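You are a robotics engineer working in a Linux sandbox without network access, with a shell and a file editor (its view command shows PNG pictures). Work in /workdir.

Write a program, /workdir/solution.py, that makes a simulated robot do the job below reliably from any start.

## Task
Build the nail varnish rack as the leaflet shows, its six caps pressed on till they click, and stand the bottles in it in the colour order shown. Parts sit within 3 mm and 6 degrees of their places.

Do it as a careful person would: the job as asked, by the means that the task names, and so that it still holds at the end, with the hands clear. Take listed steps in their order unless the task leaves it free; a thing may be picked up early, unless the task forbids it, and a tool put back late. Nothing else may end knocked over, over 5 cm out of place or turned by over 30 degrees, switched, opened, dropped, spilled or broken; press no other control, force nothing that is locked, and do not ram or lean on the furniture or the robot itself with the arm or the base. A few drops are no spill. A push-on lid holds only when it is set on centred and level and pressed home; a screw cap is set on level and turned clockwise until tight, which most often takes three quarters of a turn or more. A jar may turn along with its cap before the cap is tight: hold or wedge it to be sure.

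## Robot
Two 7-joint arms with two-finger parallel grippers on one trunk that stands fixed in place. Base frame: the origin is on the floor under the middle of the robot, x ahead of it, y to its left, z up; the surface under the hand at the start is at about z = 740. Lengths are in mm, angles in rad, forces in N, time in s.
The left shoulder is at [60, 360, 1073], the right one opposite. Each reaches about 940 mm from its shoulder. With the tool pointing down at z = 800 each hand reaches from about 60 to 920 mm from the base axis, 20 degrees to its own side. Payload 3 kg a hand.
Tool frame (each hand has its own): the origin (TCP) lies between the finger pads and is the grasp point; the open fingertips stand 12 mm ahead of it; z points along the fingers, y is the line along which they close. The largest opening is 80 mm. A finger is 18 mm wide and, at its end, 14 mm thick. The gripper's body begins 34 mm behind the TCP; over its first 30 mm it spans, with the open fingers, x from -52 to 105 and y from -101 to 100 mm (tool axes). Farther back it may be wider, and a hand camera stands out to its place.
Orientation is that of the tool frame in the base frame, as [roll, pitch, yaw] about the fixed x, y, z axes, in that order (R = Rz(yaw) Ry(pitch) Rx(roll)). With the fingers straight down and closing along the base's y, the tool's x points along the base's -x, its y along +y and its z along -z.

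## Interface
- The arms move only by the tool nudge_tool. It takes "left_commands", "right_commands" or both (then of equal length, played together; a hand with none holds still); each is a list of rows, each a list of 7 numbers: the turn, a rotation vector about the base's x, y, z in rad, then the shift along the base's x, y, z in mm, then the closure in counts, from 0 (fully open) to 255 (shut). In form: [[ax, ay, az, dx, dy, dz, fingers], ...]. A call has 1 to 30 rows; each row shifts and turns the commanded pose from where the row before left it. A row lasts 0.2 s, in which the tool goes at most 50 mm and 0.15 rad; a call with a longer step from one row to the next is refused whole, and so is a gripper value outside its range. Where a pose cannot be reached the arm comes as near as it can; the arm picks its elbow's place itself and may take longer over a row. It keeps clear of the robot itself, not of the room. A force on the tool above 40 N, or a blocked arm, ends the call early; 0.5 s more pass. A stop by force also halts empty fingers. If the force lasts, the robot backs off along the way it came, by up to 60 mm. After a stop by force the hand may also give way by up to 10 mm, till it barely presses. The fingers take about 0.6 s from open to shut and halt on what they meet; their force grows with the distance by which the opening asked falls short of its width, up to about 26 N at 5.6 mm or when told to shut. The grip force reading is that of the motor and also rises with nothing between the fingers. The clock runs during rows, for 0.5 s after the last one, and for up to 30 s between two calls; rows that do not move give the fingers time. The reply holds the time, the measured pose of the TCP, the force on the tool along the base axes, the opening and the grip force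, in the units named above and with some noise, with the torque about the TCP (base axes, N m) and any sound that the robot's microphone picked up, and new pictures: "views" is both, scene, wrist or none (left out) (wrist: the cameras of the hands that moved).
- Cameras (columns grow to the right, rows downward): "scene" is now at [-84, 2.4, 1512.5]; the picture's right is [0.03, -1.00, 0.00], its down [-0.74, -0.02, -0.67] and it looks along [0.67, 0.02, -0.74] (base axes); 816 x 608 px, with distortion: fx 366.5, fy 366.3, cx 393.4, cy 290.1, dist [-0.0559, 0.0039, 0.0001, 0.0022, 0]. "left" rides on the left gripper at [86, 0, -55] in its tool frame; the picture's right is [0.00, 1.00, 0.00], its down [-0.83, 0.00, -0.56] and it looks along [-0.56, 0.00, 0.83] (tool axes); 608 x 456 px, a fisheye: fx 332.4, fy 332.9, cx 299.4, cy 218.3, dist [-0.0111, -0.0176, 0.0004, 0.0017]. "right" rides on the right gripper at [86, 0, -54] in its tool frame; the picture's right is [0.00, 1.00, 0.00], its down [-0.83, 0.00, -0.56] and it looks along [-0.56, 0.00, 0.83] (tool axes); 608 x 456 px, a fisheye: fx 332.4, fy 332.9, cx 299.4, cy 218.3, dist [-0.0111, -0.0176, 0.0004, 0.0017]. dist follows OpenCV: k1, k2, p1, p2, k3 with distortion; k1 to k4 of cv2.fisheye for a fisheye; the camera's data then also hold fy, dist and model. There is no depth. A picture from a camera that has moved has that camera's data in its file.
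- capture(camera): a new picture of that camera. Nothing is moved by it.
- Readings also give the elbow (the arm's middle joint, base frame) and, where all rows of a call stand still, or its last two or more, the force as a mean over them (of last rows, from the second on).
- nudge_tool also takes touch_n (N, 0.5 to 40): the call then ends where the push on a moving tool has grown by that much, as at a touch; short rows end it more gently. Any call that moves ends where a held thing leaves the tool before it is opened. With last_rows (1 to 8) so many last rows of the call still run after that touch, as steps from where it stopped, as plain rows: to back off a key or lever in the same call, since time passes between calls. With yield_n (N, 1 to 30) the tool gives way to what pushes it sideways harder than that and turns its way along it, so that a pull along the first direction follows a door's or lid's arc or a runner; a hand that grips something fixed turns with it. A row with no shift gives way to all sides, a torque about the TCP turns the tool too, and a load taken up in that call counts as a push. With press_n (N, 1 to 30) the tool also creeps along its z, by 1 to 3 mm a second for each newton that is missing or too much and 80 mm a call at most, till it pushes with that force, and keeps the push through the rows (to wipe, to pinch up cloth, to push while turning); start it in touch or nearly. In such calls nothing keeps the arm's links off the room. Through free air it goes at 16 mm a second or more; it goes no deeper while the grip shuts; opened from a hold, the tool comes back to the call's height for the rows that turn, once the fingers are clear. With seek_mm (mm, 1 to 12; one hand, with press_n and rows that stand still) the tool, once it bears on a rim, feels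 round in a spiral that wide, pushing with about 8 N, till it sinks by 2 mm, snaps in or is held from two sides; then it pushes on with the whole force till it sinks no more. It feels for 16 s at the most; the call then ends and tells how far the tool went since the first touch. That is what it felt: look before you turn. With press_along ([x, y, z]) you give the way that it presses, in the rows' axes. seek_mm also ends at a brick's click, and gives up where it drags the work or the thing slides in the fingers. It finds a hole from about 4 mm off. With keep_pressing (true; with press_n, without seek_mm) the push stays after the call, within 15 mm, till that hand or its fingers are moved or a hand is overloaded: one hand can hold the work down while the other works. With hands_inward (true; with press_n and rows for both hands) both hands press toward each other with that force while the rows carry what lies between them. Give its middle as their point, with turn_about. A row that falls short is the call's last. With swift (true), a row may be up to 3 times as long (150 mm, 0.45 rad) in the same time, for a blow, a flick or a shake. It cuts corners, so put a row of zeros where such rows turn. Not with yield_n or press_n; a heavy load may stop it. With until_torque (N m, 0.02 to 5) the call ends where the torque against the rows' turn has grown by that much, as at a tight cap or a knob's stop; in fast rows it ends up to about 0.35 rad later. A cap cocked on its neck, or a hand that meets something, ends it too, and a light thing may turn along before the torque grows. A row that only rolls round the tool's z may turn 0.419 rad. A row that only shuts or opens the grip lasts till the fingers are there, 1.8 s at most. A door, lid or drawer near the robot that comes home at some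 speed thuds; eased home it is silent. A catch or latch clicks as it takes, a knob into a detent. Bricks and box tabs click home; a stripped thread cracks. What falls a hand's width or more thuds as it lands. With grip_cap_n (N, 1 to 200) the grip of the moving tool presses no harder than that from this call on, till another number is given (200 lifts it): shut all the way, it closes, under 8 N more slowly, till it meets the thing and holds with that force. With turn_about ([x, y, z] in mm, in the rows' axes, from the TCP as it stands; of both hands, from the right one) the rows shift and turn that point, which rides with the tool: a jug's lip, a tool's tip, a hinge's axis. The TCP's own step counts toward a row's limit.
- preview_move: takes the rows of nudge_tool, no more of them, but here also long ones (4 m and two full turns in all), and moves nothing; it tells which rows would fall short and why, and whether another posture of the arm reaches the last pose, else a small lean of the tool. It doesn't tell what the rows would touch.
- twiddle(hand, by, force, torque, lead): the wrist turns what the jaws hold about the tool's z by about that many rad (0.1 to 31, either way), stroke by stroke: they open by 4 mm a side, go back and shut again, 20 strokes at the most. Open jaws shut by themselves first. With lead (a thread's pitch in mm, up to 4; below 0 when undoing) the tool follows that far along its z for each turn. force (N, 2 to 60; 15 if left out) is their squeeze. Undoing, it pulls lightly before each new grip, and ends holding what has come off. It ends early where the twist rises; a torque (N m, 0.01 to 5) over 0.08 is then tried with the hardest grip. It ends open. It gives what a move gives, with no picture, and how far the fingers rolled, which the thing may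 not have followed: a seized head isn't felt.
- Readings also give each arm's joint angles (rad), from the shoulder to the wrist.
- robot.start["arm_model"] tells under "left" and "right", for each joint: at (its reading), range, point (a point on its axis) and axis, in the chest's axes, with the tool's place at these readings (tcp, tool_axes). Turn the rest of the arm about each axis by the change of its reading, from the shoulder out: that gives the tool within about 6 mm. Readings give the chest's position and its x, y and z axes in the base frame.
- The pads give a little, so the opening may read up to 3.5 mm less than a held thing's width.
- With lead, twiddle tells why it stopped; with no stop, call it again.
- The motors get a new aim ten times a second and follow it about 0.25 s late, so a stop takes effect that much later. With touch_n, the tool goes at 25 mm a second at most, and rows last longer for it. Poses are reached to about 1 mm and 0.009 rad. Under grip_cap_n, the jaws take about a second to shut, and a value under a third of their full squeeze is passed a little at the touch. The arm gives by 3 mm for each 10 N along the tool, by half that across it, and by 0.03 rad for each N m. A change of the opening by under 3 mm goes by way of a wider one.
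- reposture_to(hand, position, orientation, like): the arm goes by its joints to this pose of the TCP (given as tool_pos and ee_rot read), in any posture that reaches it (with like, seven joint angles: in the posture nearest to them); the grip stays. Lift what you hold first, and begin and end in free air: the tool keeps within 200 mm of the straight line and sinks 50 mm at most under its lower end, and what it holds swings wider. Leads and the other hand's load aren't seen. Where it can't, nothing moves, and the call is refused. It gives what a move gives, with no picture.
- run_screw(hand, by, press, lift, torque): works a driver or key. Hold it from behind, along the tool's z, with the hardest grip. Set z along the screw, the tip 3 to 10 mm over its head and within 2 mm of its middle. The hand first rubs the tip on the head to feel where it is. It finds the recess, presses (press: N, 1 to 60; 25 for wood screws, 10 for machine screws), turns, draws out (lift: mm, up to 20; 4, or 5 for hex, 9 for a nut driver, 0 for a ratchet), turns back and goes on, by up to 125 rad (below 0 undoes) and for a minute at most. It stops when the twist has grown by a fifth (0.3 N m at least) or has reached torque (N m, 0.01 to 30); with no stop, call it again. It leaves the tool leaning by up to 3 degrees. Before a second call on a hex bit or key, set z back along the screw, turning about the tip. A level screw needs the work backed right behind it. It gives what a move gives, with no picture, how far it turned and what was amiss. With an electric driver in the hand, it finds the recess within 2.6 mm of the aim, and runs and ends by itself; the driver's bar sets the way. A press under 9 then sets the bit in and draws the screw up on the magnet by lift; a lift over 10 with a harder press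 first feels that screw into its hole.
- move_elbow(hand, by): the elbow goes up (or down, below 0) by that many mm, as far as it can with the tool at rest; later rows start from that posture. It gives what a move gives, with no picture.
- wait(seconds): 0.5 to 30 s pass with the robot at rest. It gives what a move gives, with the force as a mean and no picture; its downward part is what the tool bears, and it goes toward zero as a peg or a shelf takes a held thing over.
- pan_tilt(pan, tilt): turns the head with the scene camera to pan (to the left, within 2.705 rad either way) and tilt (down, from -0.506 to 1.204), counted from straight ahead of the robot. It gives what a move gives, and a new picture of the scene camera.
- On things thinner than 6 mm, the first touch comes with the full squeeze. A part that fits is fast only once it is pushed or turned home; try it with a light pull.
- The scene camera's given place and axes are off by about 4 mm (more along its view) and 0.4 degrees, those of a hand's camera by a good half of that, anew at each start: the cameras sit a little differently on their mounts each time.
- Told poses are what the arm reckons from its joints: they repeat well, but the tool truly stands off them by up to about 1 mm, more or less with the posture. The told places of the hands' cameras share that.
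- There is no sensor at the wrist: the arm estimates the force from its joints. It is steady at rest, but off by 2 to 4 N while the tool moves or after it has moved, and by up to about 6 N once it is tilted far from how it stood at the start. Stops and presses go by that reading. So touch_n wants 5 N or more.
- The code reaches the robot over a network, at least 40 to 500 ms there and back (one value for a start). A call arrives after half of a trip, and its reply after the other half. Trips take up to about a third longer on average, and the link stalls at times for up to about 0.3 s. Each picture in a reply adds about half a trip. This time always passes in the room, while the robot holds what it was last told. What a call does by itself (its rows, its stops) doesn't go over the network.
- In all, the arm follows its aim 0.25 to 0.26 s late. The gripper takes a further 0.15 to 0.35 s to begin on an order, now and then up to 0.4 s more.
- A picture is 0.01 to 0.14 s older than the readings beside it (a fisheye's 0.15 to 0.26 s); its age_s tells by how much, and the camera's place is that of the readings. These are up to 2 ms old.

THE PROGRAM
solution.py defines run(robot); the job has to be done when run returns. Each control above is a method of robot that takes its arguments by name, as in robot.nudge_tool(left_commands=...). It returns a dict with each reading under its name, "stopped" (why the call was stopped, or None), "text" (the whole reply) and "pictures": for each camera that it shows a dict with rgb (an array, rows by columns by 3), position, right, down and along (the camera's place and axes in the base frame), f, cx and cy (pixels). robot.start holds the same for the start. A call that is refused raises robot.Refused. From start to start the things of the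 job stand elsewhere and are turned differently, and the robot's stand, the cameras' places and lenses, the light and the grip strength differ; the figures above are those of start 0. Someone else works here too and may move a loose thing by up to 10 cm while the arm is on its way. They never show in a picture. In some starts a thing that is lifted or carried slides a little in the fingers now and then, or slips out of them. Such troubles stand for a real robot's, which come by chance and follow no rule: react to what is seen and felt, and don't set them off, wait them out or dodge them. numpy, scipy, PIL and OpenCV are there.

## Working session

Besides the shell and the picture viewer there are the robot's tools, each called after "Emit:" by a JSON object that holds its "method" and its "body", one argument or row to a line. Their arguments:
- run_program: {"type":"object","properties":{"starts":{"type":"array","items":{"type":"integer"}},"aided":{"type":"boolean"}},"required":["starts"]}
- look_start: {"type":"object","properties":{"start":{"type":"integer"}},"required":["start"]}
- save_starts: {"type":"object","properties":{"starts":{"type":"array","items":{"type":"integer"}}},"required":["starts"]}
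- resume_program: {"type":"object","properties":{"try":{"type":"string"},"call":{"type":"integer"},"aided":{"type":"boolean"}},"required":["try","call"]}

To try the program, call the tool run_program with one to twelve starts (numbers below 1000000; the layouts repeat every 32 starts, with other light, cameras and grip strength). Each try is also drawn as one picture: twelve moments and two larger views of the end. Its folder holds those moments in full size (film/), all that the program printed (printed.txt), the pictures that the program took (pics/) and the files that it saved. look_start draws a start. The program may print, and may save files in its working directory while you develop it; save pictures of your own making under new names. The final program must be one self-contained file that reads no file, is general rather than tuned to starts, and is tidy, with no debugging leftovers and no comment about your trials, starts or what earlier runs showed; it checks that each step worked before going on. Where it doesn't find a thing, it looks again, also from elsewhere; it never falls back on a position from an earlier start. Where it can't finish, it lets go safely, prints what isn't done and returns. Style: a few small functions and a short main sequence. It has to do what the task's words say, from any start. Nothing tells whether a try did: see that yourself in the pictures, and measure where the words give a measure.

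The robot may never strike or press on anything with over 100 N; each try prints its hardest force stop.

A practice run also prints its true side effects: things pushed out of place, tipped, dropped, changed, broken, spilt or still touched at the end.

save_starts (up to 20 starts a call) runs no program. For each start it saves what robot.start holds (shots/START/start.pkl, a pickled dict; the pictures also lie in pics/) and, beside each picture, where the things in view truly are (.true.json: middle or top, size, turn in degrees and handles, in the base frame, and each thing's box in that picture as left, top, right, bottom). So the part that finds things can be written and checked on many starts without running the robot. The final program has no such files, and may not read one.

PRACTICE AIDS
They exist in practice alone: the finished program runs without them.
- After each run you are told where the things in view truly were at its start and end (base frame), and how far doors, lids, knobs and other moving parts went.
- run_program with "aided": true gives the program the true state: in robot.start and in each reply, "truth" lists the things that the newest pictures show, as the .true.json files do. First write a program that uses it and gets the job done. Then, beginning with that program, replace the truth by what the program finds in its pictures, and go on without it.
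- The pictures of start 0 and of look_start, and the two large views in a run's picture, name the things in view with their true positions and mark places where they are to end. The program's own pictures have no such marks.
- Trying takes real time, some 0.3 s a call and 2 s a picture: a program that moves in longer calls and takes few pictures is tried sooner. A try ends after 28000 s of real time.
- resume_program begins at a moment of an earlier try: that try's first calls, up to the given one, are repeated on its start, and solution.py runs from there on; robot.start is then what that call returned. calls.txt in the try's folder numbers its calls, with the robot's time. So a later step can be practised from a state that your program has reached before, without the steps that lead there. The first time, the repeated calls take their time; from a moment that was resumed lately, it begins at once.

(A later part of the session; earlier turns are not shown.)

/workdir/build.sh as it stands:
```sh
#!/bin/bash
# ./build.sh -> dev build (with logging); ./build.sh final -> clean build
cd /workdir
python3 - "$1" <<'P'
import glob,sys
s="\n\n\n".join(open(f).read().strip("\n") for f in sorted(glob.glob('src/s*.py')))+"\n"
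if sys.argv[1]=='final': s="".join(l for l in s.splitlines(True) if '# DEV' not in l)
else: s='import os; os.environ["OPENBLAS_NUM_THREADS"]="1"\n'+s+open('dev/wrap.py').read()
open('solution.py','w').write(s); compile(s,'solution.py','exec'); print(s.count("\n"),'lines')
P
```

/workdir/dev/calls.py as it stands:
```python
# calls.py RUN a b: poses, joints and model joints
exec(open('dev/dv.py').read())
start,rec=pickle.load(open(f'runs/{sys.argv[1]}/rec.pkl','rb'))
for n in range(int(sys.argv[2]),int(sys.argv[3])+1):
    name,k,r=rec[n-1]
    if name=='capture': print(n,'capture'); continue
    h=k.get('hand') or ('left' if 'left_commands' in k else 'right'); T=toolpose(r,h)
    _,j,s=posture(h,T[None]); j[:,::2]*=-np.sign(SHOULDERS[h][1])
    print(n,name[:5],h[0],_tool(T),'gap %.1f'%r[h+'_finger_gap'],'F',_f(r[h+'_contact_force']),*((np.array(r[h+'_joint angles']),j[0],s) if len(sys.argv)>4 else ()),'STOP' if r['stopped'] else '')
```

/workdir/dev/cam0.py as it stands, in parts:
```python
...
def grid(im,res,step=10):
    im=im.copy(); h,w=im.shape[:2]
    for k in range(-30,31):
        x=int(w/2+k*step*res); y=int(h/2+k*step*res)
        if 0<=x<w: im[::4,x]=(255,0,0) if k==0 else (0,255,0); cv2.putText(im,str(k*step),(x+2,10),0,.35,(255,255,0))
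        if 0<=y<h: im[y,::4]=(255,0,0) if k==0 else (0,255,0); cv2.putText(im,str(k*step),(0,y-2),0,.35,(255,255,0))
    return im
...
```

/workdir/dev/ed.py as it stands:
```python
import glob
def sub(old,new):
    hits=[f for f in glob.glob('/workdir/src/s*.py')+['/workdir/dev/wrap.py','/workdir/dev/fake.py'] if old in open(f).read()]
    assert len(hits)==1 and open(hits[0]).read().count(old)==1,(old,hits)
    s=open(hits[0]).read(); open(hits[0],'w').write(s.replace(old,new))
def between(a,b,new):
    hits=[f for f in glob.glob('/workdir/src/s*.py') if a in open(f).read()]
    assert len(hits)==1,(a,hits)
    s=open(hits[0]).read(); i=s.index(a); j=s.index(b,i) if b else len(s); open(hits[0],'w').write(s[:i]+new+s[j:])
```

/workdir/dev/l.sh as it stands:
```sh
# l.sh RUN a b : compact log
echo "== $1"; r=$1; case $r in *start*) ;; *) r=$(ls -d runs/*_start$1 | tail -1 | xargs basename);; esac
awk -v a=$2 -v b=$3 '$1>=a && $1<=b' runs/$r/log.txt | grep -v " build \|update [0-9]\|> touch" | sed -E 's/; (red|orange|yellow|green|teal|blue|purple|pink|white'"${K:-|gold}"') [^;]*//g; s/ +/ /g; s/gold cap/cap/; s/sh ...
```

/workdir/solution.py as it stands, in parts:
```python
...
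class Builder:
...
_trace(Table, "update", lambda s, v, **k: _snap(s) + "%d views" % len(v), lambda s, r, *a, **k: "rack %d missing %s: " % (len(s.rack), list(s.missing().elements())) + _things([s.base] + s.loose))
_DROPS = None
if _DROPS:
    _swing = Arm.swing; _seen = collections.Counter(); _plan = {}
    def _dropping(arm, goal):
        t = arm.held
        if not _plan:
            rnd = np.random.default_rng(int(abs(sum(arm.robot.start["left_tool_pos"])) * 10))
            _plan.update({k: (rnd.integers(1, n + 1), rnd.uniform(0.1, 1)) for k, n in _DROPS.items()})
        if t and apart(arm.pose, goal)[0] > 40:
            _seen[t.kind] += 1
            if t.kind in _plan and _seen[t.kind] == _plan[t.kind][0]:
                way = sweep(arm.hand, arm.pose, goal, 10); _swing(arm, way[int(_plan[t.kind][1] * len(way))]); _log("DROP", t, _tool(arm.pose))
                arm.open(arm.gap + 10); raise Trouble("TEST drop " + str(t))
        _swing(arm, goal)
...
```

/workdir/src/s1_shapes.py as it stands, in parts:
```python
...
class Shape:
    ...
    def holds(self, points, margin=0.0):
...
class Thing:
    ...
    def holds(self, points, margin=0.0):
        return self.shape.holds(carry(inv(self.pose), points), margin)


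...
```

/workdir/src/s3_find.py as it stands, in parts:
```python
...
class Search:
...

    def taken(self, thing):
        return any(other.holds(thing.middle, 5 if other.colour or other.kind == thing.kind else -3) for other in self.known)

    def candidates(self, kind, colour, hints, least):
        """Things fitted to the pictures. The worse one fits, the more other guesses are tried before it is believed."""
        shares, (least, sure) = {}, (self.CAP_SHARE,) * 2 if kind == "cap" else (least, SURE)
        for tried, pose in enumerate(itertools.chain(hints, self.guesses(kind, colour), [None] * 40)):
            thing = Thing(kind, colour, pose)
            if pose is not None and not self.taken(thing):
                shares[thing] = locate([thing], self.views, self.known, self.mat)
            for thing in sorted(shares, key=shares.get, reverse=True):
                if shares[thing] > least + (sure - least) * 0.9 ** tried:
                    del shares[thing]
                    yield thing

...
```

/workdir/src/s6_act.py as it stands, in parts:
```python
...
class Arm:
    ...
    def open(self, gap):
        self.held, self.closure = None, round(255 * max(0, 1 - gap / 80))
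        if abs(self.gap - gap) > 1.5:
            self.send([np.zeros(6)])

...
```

```bash
cd /workdir; W=260 bash dev/l.sh 023_start231 0 548 | grep -v "check_hold\|aim rack\| aim \|find_rack" | head -90
```

```text
== 023_start231
29 update rack 3 missing []: base 612,54,757 0.00; shelf 405,265,747 0.70; shelf 556,336,752 0.64; shelf 411,166,754 T177 0.54
29 shelf left SEAT cost 3.1 w44 [556 335 759] tilt -0 yaw -90 -> [566 52 795] tilt 0 yaw -87
34 examine shelf 1 0.60 @[556 335 745] T0 ERR [-76 39 0.3] T0 yaw -4.1
34 examine shelf 1 0.60 @[555 335 746] T0 ERR [-77 39 0.8] T0 yaw -4.1
34 examine shelf 1 0.12 @[553 336 746] T0 ERR [-79 40 0.8] T0 yaw -4.1
34 : the shelf isn't where it was.
61 update rack 3 missing []: base 613,54,756 0.00; shelf 405,265,747 0.73; shelf 633,296,753 0.88; shelf 411,166,755 T177 0.56
61 cap left aside cost 8.0 w14 [235 -397 763] tilt -40 yaw 180 -> SNATCH
66 REFUSED reposture_to [263071561318804, -249546948135564, 869380159204572] it found no way there; nothing moved
67 > left hand out of reach, approached as far as the arm can: row 7 (row 7: the arm would meet the other arm; short by 16 mm and 0.07 rad)
67 REFUSED reposture_to [2359373943657873, -3975280264714573, 818381409920833] it found no way there; nothing moved
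68 > left hand out of reach, approached as far as the arm can: row 1 (row 1: the arm would meet the other arm; short by 19 mm and 0.07 rad)
69 > left hand out of reach, approached as far as the arm can: row 1 (row 1: the arm would meet the other arm; short by 19 mm and 0.07 rad)
70 > left hand out of reach, approached as far as the arm can: row 1 (row 1: the arm would meet the other arm; short by 19 mm and 0.07 rad)
70 : the left arm fell short.
99 update rack 3 missing [('cap', 'gold')]: base 613,54,757 0.00; shelf 405,264,747 0.73; shelf 633,296,753 0.82; shelf 411,166,755 T177 0.57
142 update rack 3 missing [('cap', 'gold')]: base 613,54,757 0.00; shelf 405,265,747 0.77; shelf 633,296,752 0.84; shelf 412,166,755 T177 0.56
142 shelf left SEAT cost 3.1 w44 [633 296 759] tilt -0 yaw -86 -> [566 51 796] tilt 0 yaw -87
148 examine shelf 1 0.71 @[633 296 746] T0 ERR [0.0 0.2 0.5] T0 yaw +0.2
148 examine shelf 1 0.81 @[633 296 746] T0 ERR [-0.0 0.1 0.5] T0 yaw +0.2
161 lower short 0.1 off [0.1 0.9] F [1.3 0.0 1.3] gap 43
163 lower short 0.7 off [-0.4 -0.1] F [0.7 -0.8 1.3] gap 43
166 check_seat shelf 4 0.69 @[566 51 782] T0 ERR [-0.0 -0.1 0.5] T0 yaw -0.2
166 check_seat shelf 1 0.85 @[565 51 782] T0 ERR [-0.1 -0.1 0.6] T0 yaw -0.2
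166 shelf left SEAT cost 9.7 w16 [423 280 758] tilt -0 yaw -50 -> [610 78 828] tilt 0 yaw 3
171 examine shelf 1 0.82 @[405 264 740] T0 ERR [0.1 -0.1 0.7] T0 yaw +0.3
171 examine shelf 1 0.85 @[405 264 740] T0 ERR [0.2 -0.1 0.7] T0 yaw +0.2
182 lower short 0.3 off [-0.3 0.3] F [1.0 -1.2 1.2] gap 15
185 lower short 0.3 off [-0.0 -0.5] F [0.8 0.0 1.4] gap 15
188 check_seat shelf 5 0.63 @[612 53 810] T0 ERR [0.4 -0.1 0.7] T0 yaw -0.1
188 check_seat shelf 1 0.73 @[612 53 810] T0 ERR [0.3 -0.4 0.9] T0 yaw -0.1
188 turn_over left final True cost 9.8 [421 191 762] tilt 27 yaw -109 -> [620 0.4 1058] tilt -60 yaw 90
194 examine shelf 1 0.48 @[411 165 760] T177 ERR [-6.2 1.9 0.2] T159 yaw +1.0
194 examine shelf 1 0.51 @[412 165 759] T177 ERR [-5.9 1.8 -1.4] T159 yaw +1.1
194 examine shelf 1 0.51 @[412 165 759] T177 ERR [-5.9 1.7 -1.2] T159 yaw +1.2
194 examine shelf 1 0.28 @[415 164 759] T177 ERR [-2.4 0.8 -1.2] T159 yaw +1.2
194 : the shelf isn't where it was.
222 update rack 5 missing []: base 612,54,757 0.60; shelf 418,164,753 T164 0.53
222 cap left aside cost 8.7 w16 [236 -392 764] tilt -40 yaw 170 -> SNATCH
227 REFUSED reposture_to [26496991463123, -2453883070979405, 870095321183979] it found no way there; nothing moved
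228 > left hand out of reach, approached as far as the arm can: row 8 (row 8: the arm would meet the other arm; short by 15 mm and 0.07 rad)
228 REFUSED reposture_to [236508075753953, -392088502758048, 819300247531611] it found no way there; nothing moved
229 > left hand out of reach, approached as far as the arm can: row 1 (row 1: the arm would meet the other arm; short by 19 mm and 0.087 rad)
230 > left hand out of reach, approached as far as the arm can: row 1 (row 1: the arm would meet the other arm; short by 19 mm and 0.087 rad)
231 > left hand out of reach, approached as far as the arm can: row 1 (row 1: the arm would meet the other arm; short by 19 mm and 0.087 rad)
231 : the left arm fell short.
260 update rack 5 missing []: base 612,54,757 0.60; shelf 418,164,754 T164 0.60
304 update rack 5 missing [('cap', 'gold')]: base 612,54,757 0.60; shelf 418,164,754 T164 0.60
304 shelf left aside cost 7.5 w44 [412 140 764] tilt 0 yaw -111 -> [681 340 763] tilt 0 yaw -0
310 examine shelf 1 0.68 @[419 163 759] T164 ERR [0.0 -0.4 -0.8] T159 yaw -0.2
310 examine shelf 1 0.44 @[419 162 759] T164 ERR [-0.2 -0.8 -0.9] T159 yaw -0.2
314 > stopped in row 3 (left hand): the held thing left the tool; the commanded pose is now the measured one
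314 : the shelf slipped out of the fingers.
342 update rack 5 missing []: base 612,54,757 0.60; shelf 418,163,753 T164 0.59
385 update rack 5 missing [('cap', 'gold')]: base 612,54,757 0.60; shelf 418,163,753 T164 0.62
385 hover [417 163 813]
389 hover left [417 162 825] tilt -0 yaw -30
390 examine shelf 1 0.66 @[419 162 758] T164 ERR [-0.0 0.3 -1.5] T159 yaw +0.2
390 examine shelf 1 0.39 @[419 163 758] T164 ERR [-0.0 0.6 -1.4] T159 yaw +0.1
390 : there is no way to the shelf.
417 update rack 5 missing []: base 612,54,757 0.60; shelf 418,163,754 T164 0.59
460 update rack 5 missing [('cap', 'gold')]: base 612,54,757 0.60; shelf 418,163,754 T164 0.61
460 turn_over left final False cost 17 [411 139 764] tilt 0 yaw -113 -> [657 316 763] tilt 0 yaw -90
460 shelf left aside cost 17 w44 [411 139 764] tilt 0 yaw -113 -> [657 316 763] tilt 0 yaw -90
466 examine shelf 1 0.65 @[419 162 759] T164 ERR [-0.3 0.1 -0.4] T159 yaw +0.4
466 examine shelf 1 0.39 @[419 162 759] T164 ERR [-0.4 0.3 -0.5] T159 yaw +0.6
479 lower short 1.2 off [0.1 -0.6] F [1.4 -1.5 2.0] gap 43
482 examine shelf 1 0.85 @[656 339 759] T180 ERR [-0.1 0.2 0.7] T180 yaw -0.1
482 examine shelf 1 0.85 @[656 339 759] T180 ERR [-0.1 0.2 0.7] T180 yaw -0.1
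482 turn_over left final True cost 10 [657 368 762] tilt 30 yaw -90 -> [620 3.0 1059] tilt -60 yaw 90
486 examine shelf 1 0.79 @[656 339 759] T180 ERR [-0.2 0.0 0.6] T180 yaw -0.0
486 examine shelf 1 0.86 @[656 339 759] T180 ERR [-0.3 0.2 0.5] T180 yaw -0.1
520 shelf right SEAT cost 3.4 w44 [428 -401 754] tilt -10 yaw -60 -> [658 57 852] tilt -10 yaw 93
526 examine shelf 1 0.79 @[427 -399 739] T0 ERR [-0.4 0.2 0.3] T0 yaw +0.2
526 examine shelf 1 0.81 @[427 -399 739] T0 ERR [-0.4 0.2 0.3] T0 yaw +0.2
538 lower short 0.7 off [-0.3 -0.3] F [1.8 -0.4 -0.1] gap 43
541 lower short 0.2 off [-0.4 -0.1] F [-0.6 0.5 2.7] gap 43
544 check_seat shelf 6 0.76 @[657 55 837] T0 ERR [0.3 0.4 0.1] T0 yaw +0.3
544 check_seat shelf 1 0.82 @[657 55 837] T0 ERR [0.2 0.5 0.3] T0 yaw +0.3
544 PRINT TEST END
```

```bash
cd /workdir; python3 dev/calls.py 023_start231 490 520 | cut -c1-170; cat dev/show.py; N=4 python3 dev/show.py 021_start231:296:240,-397
```

```text
490 nudge l [656.5 367.4 761.9] tilt 30 yaw -90 gap 44.0 F [0.7 1.0 1.9] 
491 nudge l [657.2 367.4 777.2] tilt 30 yaw -90 gap 44.0 F [2.5 1.8 -1.1] 
492 nudge l [656.4 367.8 983.4] tilt 30 yaw -90 gap 44.0 F [0.0 0.3 1.0] 
493 repos l [646.4 271.2 1004.1] tilt 25 yaw -36 gap 44.0 F [-0.3 1.5 -0.4] 
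494 repos l [637.0 174.5 1023.7] tilt -3 yaw 3 gap 44.0 F [-0.7 1.5 -1.6] 
495 repos l [629.0 89.1 1042.0] tilt -36 yaw 33 gap 44.0 F [0.2 0.6 -1.8] 
496 repos l [619.9 2.0 1059.5] tilt -60 yaw 89 gap 44.0 F [-2.0 0.2 -0.1] 
497 capture
498 nudge r [380.0 -360.0 1080.0] tilt -0 yaw -0 gap 69.8 F [-0.2 -1.0 0.2] 
499 repos r [443.4 -286.8 1073.0] tilt -7 yaw -24 gap 69.8 F [0.4 0.5 -0.2] 
500 repos r [507.3 -214.4 1064.9] tilt -23 yaw -44 gap 69.8 F [-0.4 -0.3 2.4] 
501 repos r [563.2 -150.3 1057.9] tilt -42 yaw -61 gap 69.8 F [-0.3 -0.6 0.8] 
502 repos r [619.8 -85.3 1052.0] tilt -60 yaw -90 gap 69.8 F [1.9 2.0 3.1] 
503 nudge r [620.2 -17.2 1012.4] tilt -60 yaw -91 gap 69.8 F [1.7 0.5 3.8] 
504 nudge r [619.9 -17.1 1011.9] tilt -60 yaw -91 gap 44.0 F [2.0 1.1 3.2] 
505 nudge l [620.2 2.4 1059.6] tilt -60 yaw 90 gap 69.8 F [-0.9 0.4 1.5] 
506 nudge l [619.5 72.5 1099.6] tilt -60 yaw 90 gap 69.8 F [-0.3 1.2 1.2] 
507 nudge r [619.6 -16.4 1026.5] tilt -60 yaw -91 gap 44.0 F [0.9 2.7 2.4] 
508 repos l [556.1 148.5 1094.1] tilt -40 yaw 58 gap 69.8 F [-0.6 -1.2 -0.2] 
509 repos l [492.9 225.1 1088.9] tilt -19 yaw 39 gap 69.8 F [0.3 0.4 0.0] 
510 repos l [436.3 292.6 1084.2] tilt -5 yaw 21 gap 69.8 F [2.2 -0.3 0.9] 
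511 repos l [380.1 359.9 1080.1] tilt -0 yaw -0 gap 69.8 F [1.3 -1.4 1.1] 
512 repos r [575.2 -97.4 1008.3] tilt -36 yaw -30 gap 44.0 F [1.5 2.9 1.2] 
513 repos r [535.9 -168.8 992.7] tilt -8 yaw -0 gap 44.0 F [3.7 2.6 0.9] 
514 repos r [495.7 -239.7 976.8] tilt 16 yaw 32 gap 44.0 F [0.3 3.3 0.1] 
515 repos r [456.5 -311.7 961.6] tilt 29 yaw 74 gap 44.0 F [1.2 3.8 -0.6] 
516 repos r [417.2 -384.0 945.4] tilt 30 yaw 120 gap 44.0 F [2.4 1.4 2.1] 
517 nudge r [417.0 -382.4 787.9] tilt 30 yaw 120 gap 44.0 F [1.3 0.8 2.5] 
518 nudge r [417.6 -383.0 756.5] tilt 29 yaw 120 gap 44.0 F [1.5 2.2 1.0] STOP
519 nudge r [417.1 -382.7 757.0] tilt 30 yaw 120 gap 55.8 F [1.8 3.3 3.6] 
520 nudge r [417.1 -382.6 817.0] tilt 30 yaw 120 gap 55.8 F [0.6 -0.1 0.5] 
# show.py RUN:CALL:x,y[,z] ...  -> the 3 nearest views (of the survey ending at CALL) of a point
exec(open('/workdir/dev/dv.py').read())
N=int(os.environ.get('N',3)); MM=float(os.environ.get('MM',150)); S=int(os.environ.get('S',300)); rows=[]
for a in sys.argv[1:]:
    r,c,p=a.split(':'); r=r if 'start' in r else '021_start'+r; c=int(c); p=np.array([*map(float,p.split(',')),780][:3])
    V,_=runviews(r); vs=[v for n,v in V.items() if c-int(os.environ.get('B',32))<n<=c and v.hand and v.shows(v.pixels(p))]
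    vs.sort(key=lambda v:norm(v.eye-p)+1000*v.hidden(p[None],[])[0])
    ims=[crop(v,p,MM,S) for v in vs[:N]]; ims+=[np.zeros((S,S,3),np.uint8)]*(N-len(ims)); cv2.putText(ims[0],a,(3,14),0,.45,(255,0,0),1); rows.append(np.hstack(ims))
C=int(os.environ.get('C',1)); rows+=[rows[0]*0]*(-len(rows)%C)
cv2.imwrite('/workdir/pics/a.png',np.vstack([np.hstack(rows[i:i+C]) for i in range(0,len(rows),C)])[...,::-1])
```

View /workdir/pics/a.png

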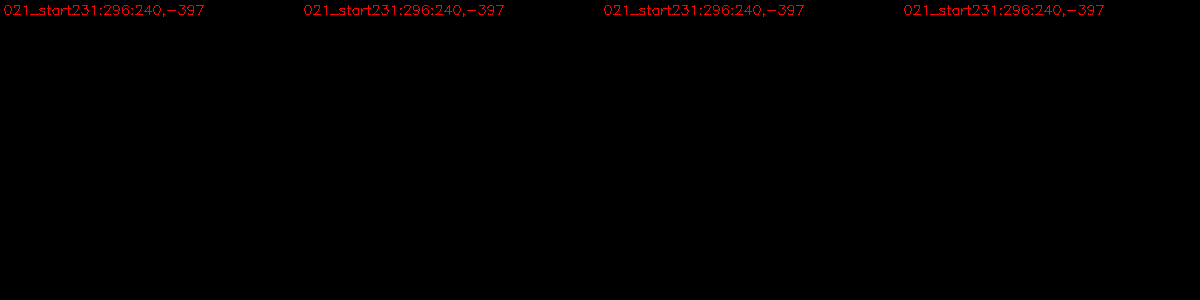

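```bash
cd /workdir; N=2 MM=100 python3 dev/show.py 021_start231:296:255,-397,745
```

```text
(no output)
```

View /workdir/pics/a.png

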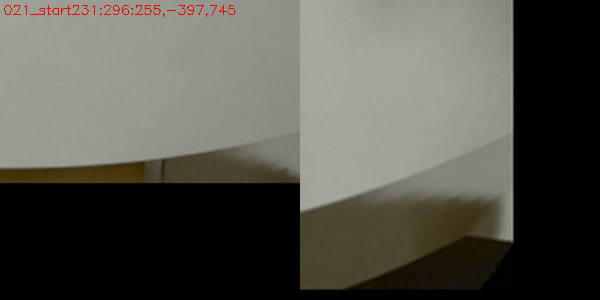

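```bash
cd /workdir; python3 - <<'E'
exec(open('dev/ed.py').read())
sub('''        return any(other.holds(thing.middle, 5 if other.colour or other.kind == thing.kind else -3) for other in self.known)''',
'''        """Tells whether a thing would lie outside the area that is searched, or in another thing."""
        return (((thing.middle < self.grid[0, 0]) | (thing.middle > self.grid[-1, -1]))[:2].any()
                or any(other.holds(thing.middle, 5 if other.colour or other.kind == thing.kind else -3) for other in self.known))''')
E
sed -i 's/def taken(/def ruled_out(/; s/self\.taken(/self.ruled_out(/g' src/s3_find.py; cat dev/first.py dev/p.sh dev/fakes.sh; time bash dev/p.sh dev/first.py 2>&1 | cut -c1-220
```

```text
# first survey on saved pictures
exec(open('dev/dv.py').read())
for run in (sys.argv[1:] or ["008_start%d"%n for n in (33,38,40,42,45,50,55,57)]+["011_start%d"%n for n in (84,85,64,73,87,88)])[int(os.environ.get("O",0))::int(os.environ.get("S",1))]:
    views=oldviews(run) if run<'009' else [v for n,v in runviews(run)[0].items() if v.hand][:8]
    n=int(run.split('start')[1]); T=truth(n%32); t=Table(); t0=time.time(); t.update(views,lenient=len(views)>8)
    print(run,'%.0fs'%(time.time()-t0),'missing',list(t.missing().elements()),'leaflet',(t.leaflet.pose-t.mat.pose)[:2,3].round(),' '.join('%s %.2f%s'%(x.colour or x.kind,x.share,' '+compare(x,T) if '!!' in compare(x,T) else '') for x in t.known[1:]))
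    pickle.dump(([(x.kind,x.colour,x.pose,x.seat) for x in t.known],t.room),open(f'tables/{n%32}.pkl','wb'))
O=0 S=2 python3 "$@" > /tmp/o0.txt 2>&1 & O=1 S=2 python3 "$@" > /tmp/o1.txt 2>&1; wait; cat /tmp/o0.txt /tmp/o1.txt
echo "$@" | tr ' ' '\n' | xargs -P2 -I{} sh -c 'python3 dev/fake.py {} > /tmp/k{}.txt 2>&1'
for n in "$@"; do echo "== $n: $(grep -c transfer /tmp/k$n.txt) transfers; $(tail -1 /tmp/k$n.txt | cut -c1-100)"; grep -E "cost (1[0-9]|[2-9][0-9])|push|PRINT Tr" /tmp/k$n.txt | sed -E 's/transfer //; s/\.[0-9]([] ])/\1/g' | cut -c1-130 | head -${H:-5}; done
Traceback (most recent call last):
  File "/workdir/dev/first.py", line 6, in <module>
    print(run,'%.0fs'%(time.time()-t0),'missing',list(t.missing().elements()),'leaflet',(t.leaflet.pose-t.mat.pose)[:2,3].round(),' '.join('%s %.2f%s'%(x.colour or x.kind,x.share,' '+compare(x,T) if '!!' in compare(x,T) 
                                                                                                                                  ~~~~~~~~^^^^^^^^^^^^^^^^^^^^^^^^^^^^^^^^^^^^^^^^^^^^^^^^^^^^^^^^^^^^^^^^^^^^^^^^^^^^^^^^^^
  File "/workdir/dev/first.py", line 6, in <genexpr>
    print(run,'%.0fs'%(time.time()-t0),'missing',list(t.missing().elements()),'leaflet',(t.leaflet.pose-t.mat.pose)[:2,3].round(),' '.join('%s %.2f%s'%(x.colour or x.kind,x.share,' '+compare(x,T) if '!!' in compare(x,T) 
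                                                                                                                                                                           ^^^^^^^
AttributeError: 'Thing' object has no attribute 'share'. Did you mean: 'shape'?
Traceback (most recent call last):
  File "/workdir/dev/first.py", line 6, in <module>
    print(run,'%.0fs'%(time.time()-t0),'missing',list(t.missing().elements()),'leaflet',(t.leaflet.pose-t.mat.pose)[:2,3].round(),' '.join('%s %.2f%s'%(x.colour or x.kind,x.share,' '+compare(x,T) if '!!' in compare(x,T) 
                                                                                                                                  ~~~~~~~~^^^^^^^^^^^^^^^^^^^^^^^^^^^^^^^^^^^^^^^^^^^^^^^^^^^^^^^^^^^^^^^^^^^^^^^^^^^^^^^^^^
  File "/workdir/dev/first.py", line 6, in <genexpr>
    print(run,'%.0fs'%(time.time()-t0),'missing',list(t.missing().elements()),'leaflet',(t.leaflet.pose-t.mat.pose)[:2,3].round(),' '.join('%s %.2f%s'%(x.colour or x.kind,x.share,' '+compare(x,T) if '!!' in compare(x,T) 
                                                                                                                                                                           ^^^^^^^
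AttributeError: 'Thing' object has no attribute 'share'. Did you mean: 'shape'?
real	1m33.854s
user	2m30.731s
sys	0m3.762s
```

```bash
cd /workdir; sed -i "s/x.colour or x.kind,x.share,/x.colour or x.kind,getattr(x,'share',0),/" dev/first.py; time H=3 bash dev/fakes.sh 3 21 23 29; python3 - <<'E'
exec(open('dev/ed.py').read())
sub('_DROPS = None\n','_DROPS = None; _FROM = 0.1; _STOP = None\nif _STOP: _fit_part = Builder.fit_part; Builder.fit_part = lambda b, p: _fit_part(b, p) if p.kind != _STOP else 1 / 0\n')
sub('rnd.uniform(0.1, 1)','rnd.uniform(_FROM, 1)')
E
./build.sh; sed -i 's/^_DROPS = None; _FROM = 0.1; _STOP = None/_DROPS = {"shelf": 3}; _FROM = 0.5; _STOP = "cap"/' solution.py; grep -n "^_DROPS" solution.py
```

```text
== 3: 6 transfers; 337 transfer blue bottle right SEAT cost 10.8 w18 [424.6 -127.6 760.5] tilt -45 yaw -45 -> [618.1 -3
34 push right [432 -76 754] tilt 0 yaw 29 -> [511 -32 760] tilt 0 yaw 29
322 blue bottle right relay cost 13 w18 [425 -213 754] tilt -0 yaw -2 -> [420 -123 754] tilt 0 yaw 135
337 blue bottle right SEAT cost 10 w18 [424 -127 760] tilt -45 yaw -45 -> [618 -33 876] tilt 45 yaw 134 766.4000000000096
== 21: 7 transfers; 421 transfer white bottle right SEAT cost 10.7 w18 [627.0 -235.1 766.5] tilt -45 yaw 90 -> [776.0 8.
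218 gold cap right relay cost 14 w16 [551 102 757] tilt -37 yaw -180 -> [421 -95 759] tilt 32 yaw -135
396 white bottle right relay cost 18 w30 [914 -167 755] tilt -40 yaw -179 -> [627 -282 762] tilt -40 yaw -90
421 white bottle right SEAT cost 10 w18 [627 -235 766] tilt -45 yaw 90 -> [776 8 904] tilt 45 yaw 50 827.4000000000116
== 23: 11 transfers; 424 transfer pink bottle right SEAT cost 10.8 w18 [473.6 -17.6 760.5] tilt -45 yaw -45 -> [730.0 -77
242 red bottle right relay cost 20 w30 [864 -180 761] tilt -15 yaw -175 -> [440 54 761] tilt -15 yaw -135
264 red bottle left SEAT cost 11 w18 [473 87 760] tilt -45 yaw 45 -> [645 -21 847] tilt 45 yaw -120
321 green bottle right relay cost 15 w30 [466 -116 755] tilt 15 yaw 176 -> [440 54 756] tilt 15 yaw 45
== 29: 6 transfers; 317 transfer teal bottle right SEAT cost 12.2 w17 [491.1 -266.1 761.3] tilt -50 yaw -45 -> [390.7 -2
226 orange bottle right relay cost 27 w30 [858 -10 763] tilt -30 yaw -175 -> [426 201 764] tilt -30 yaw -135
244 orange bottle left SEAT cost 12 w17 [471 246 761] tilt -50 yaw 45 -> [382 27 854] tilt 40 yaw -141
302 teal bottle right relay cost 15 w18 [440 -246 754] tilt -0 yaw 3 -> [478 -253 754] tilt 0 yaw 135
1775 lines
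1735:_DROPS = {"shelf": 3}; _FROM = 0.5; _STOP = "cap"
real	2m19.992s
user	4m13.619s
sys	0m9.558s
```

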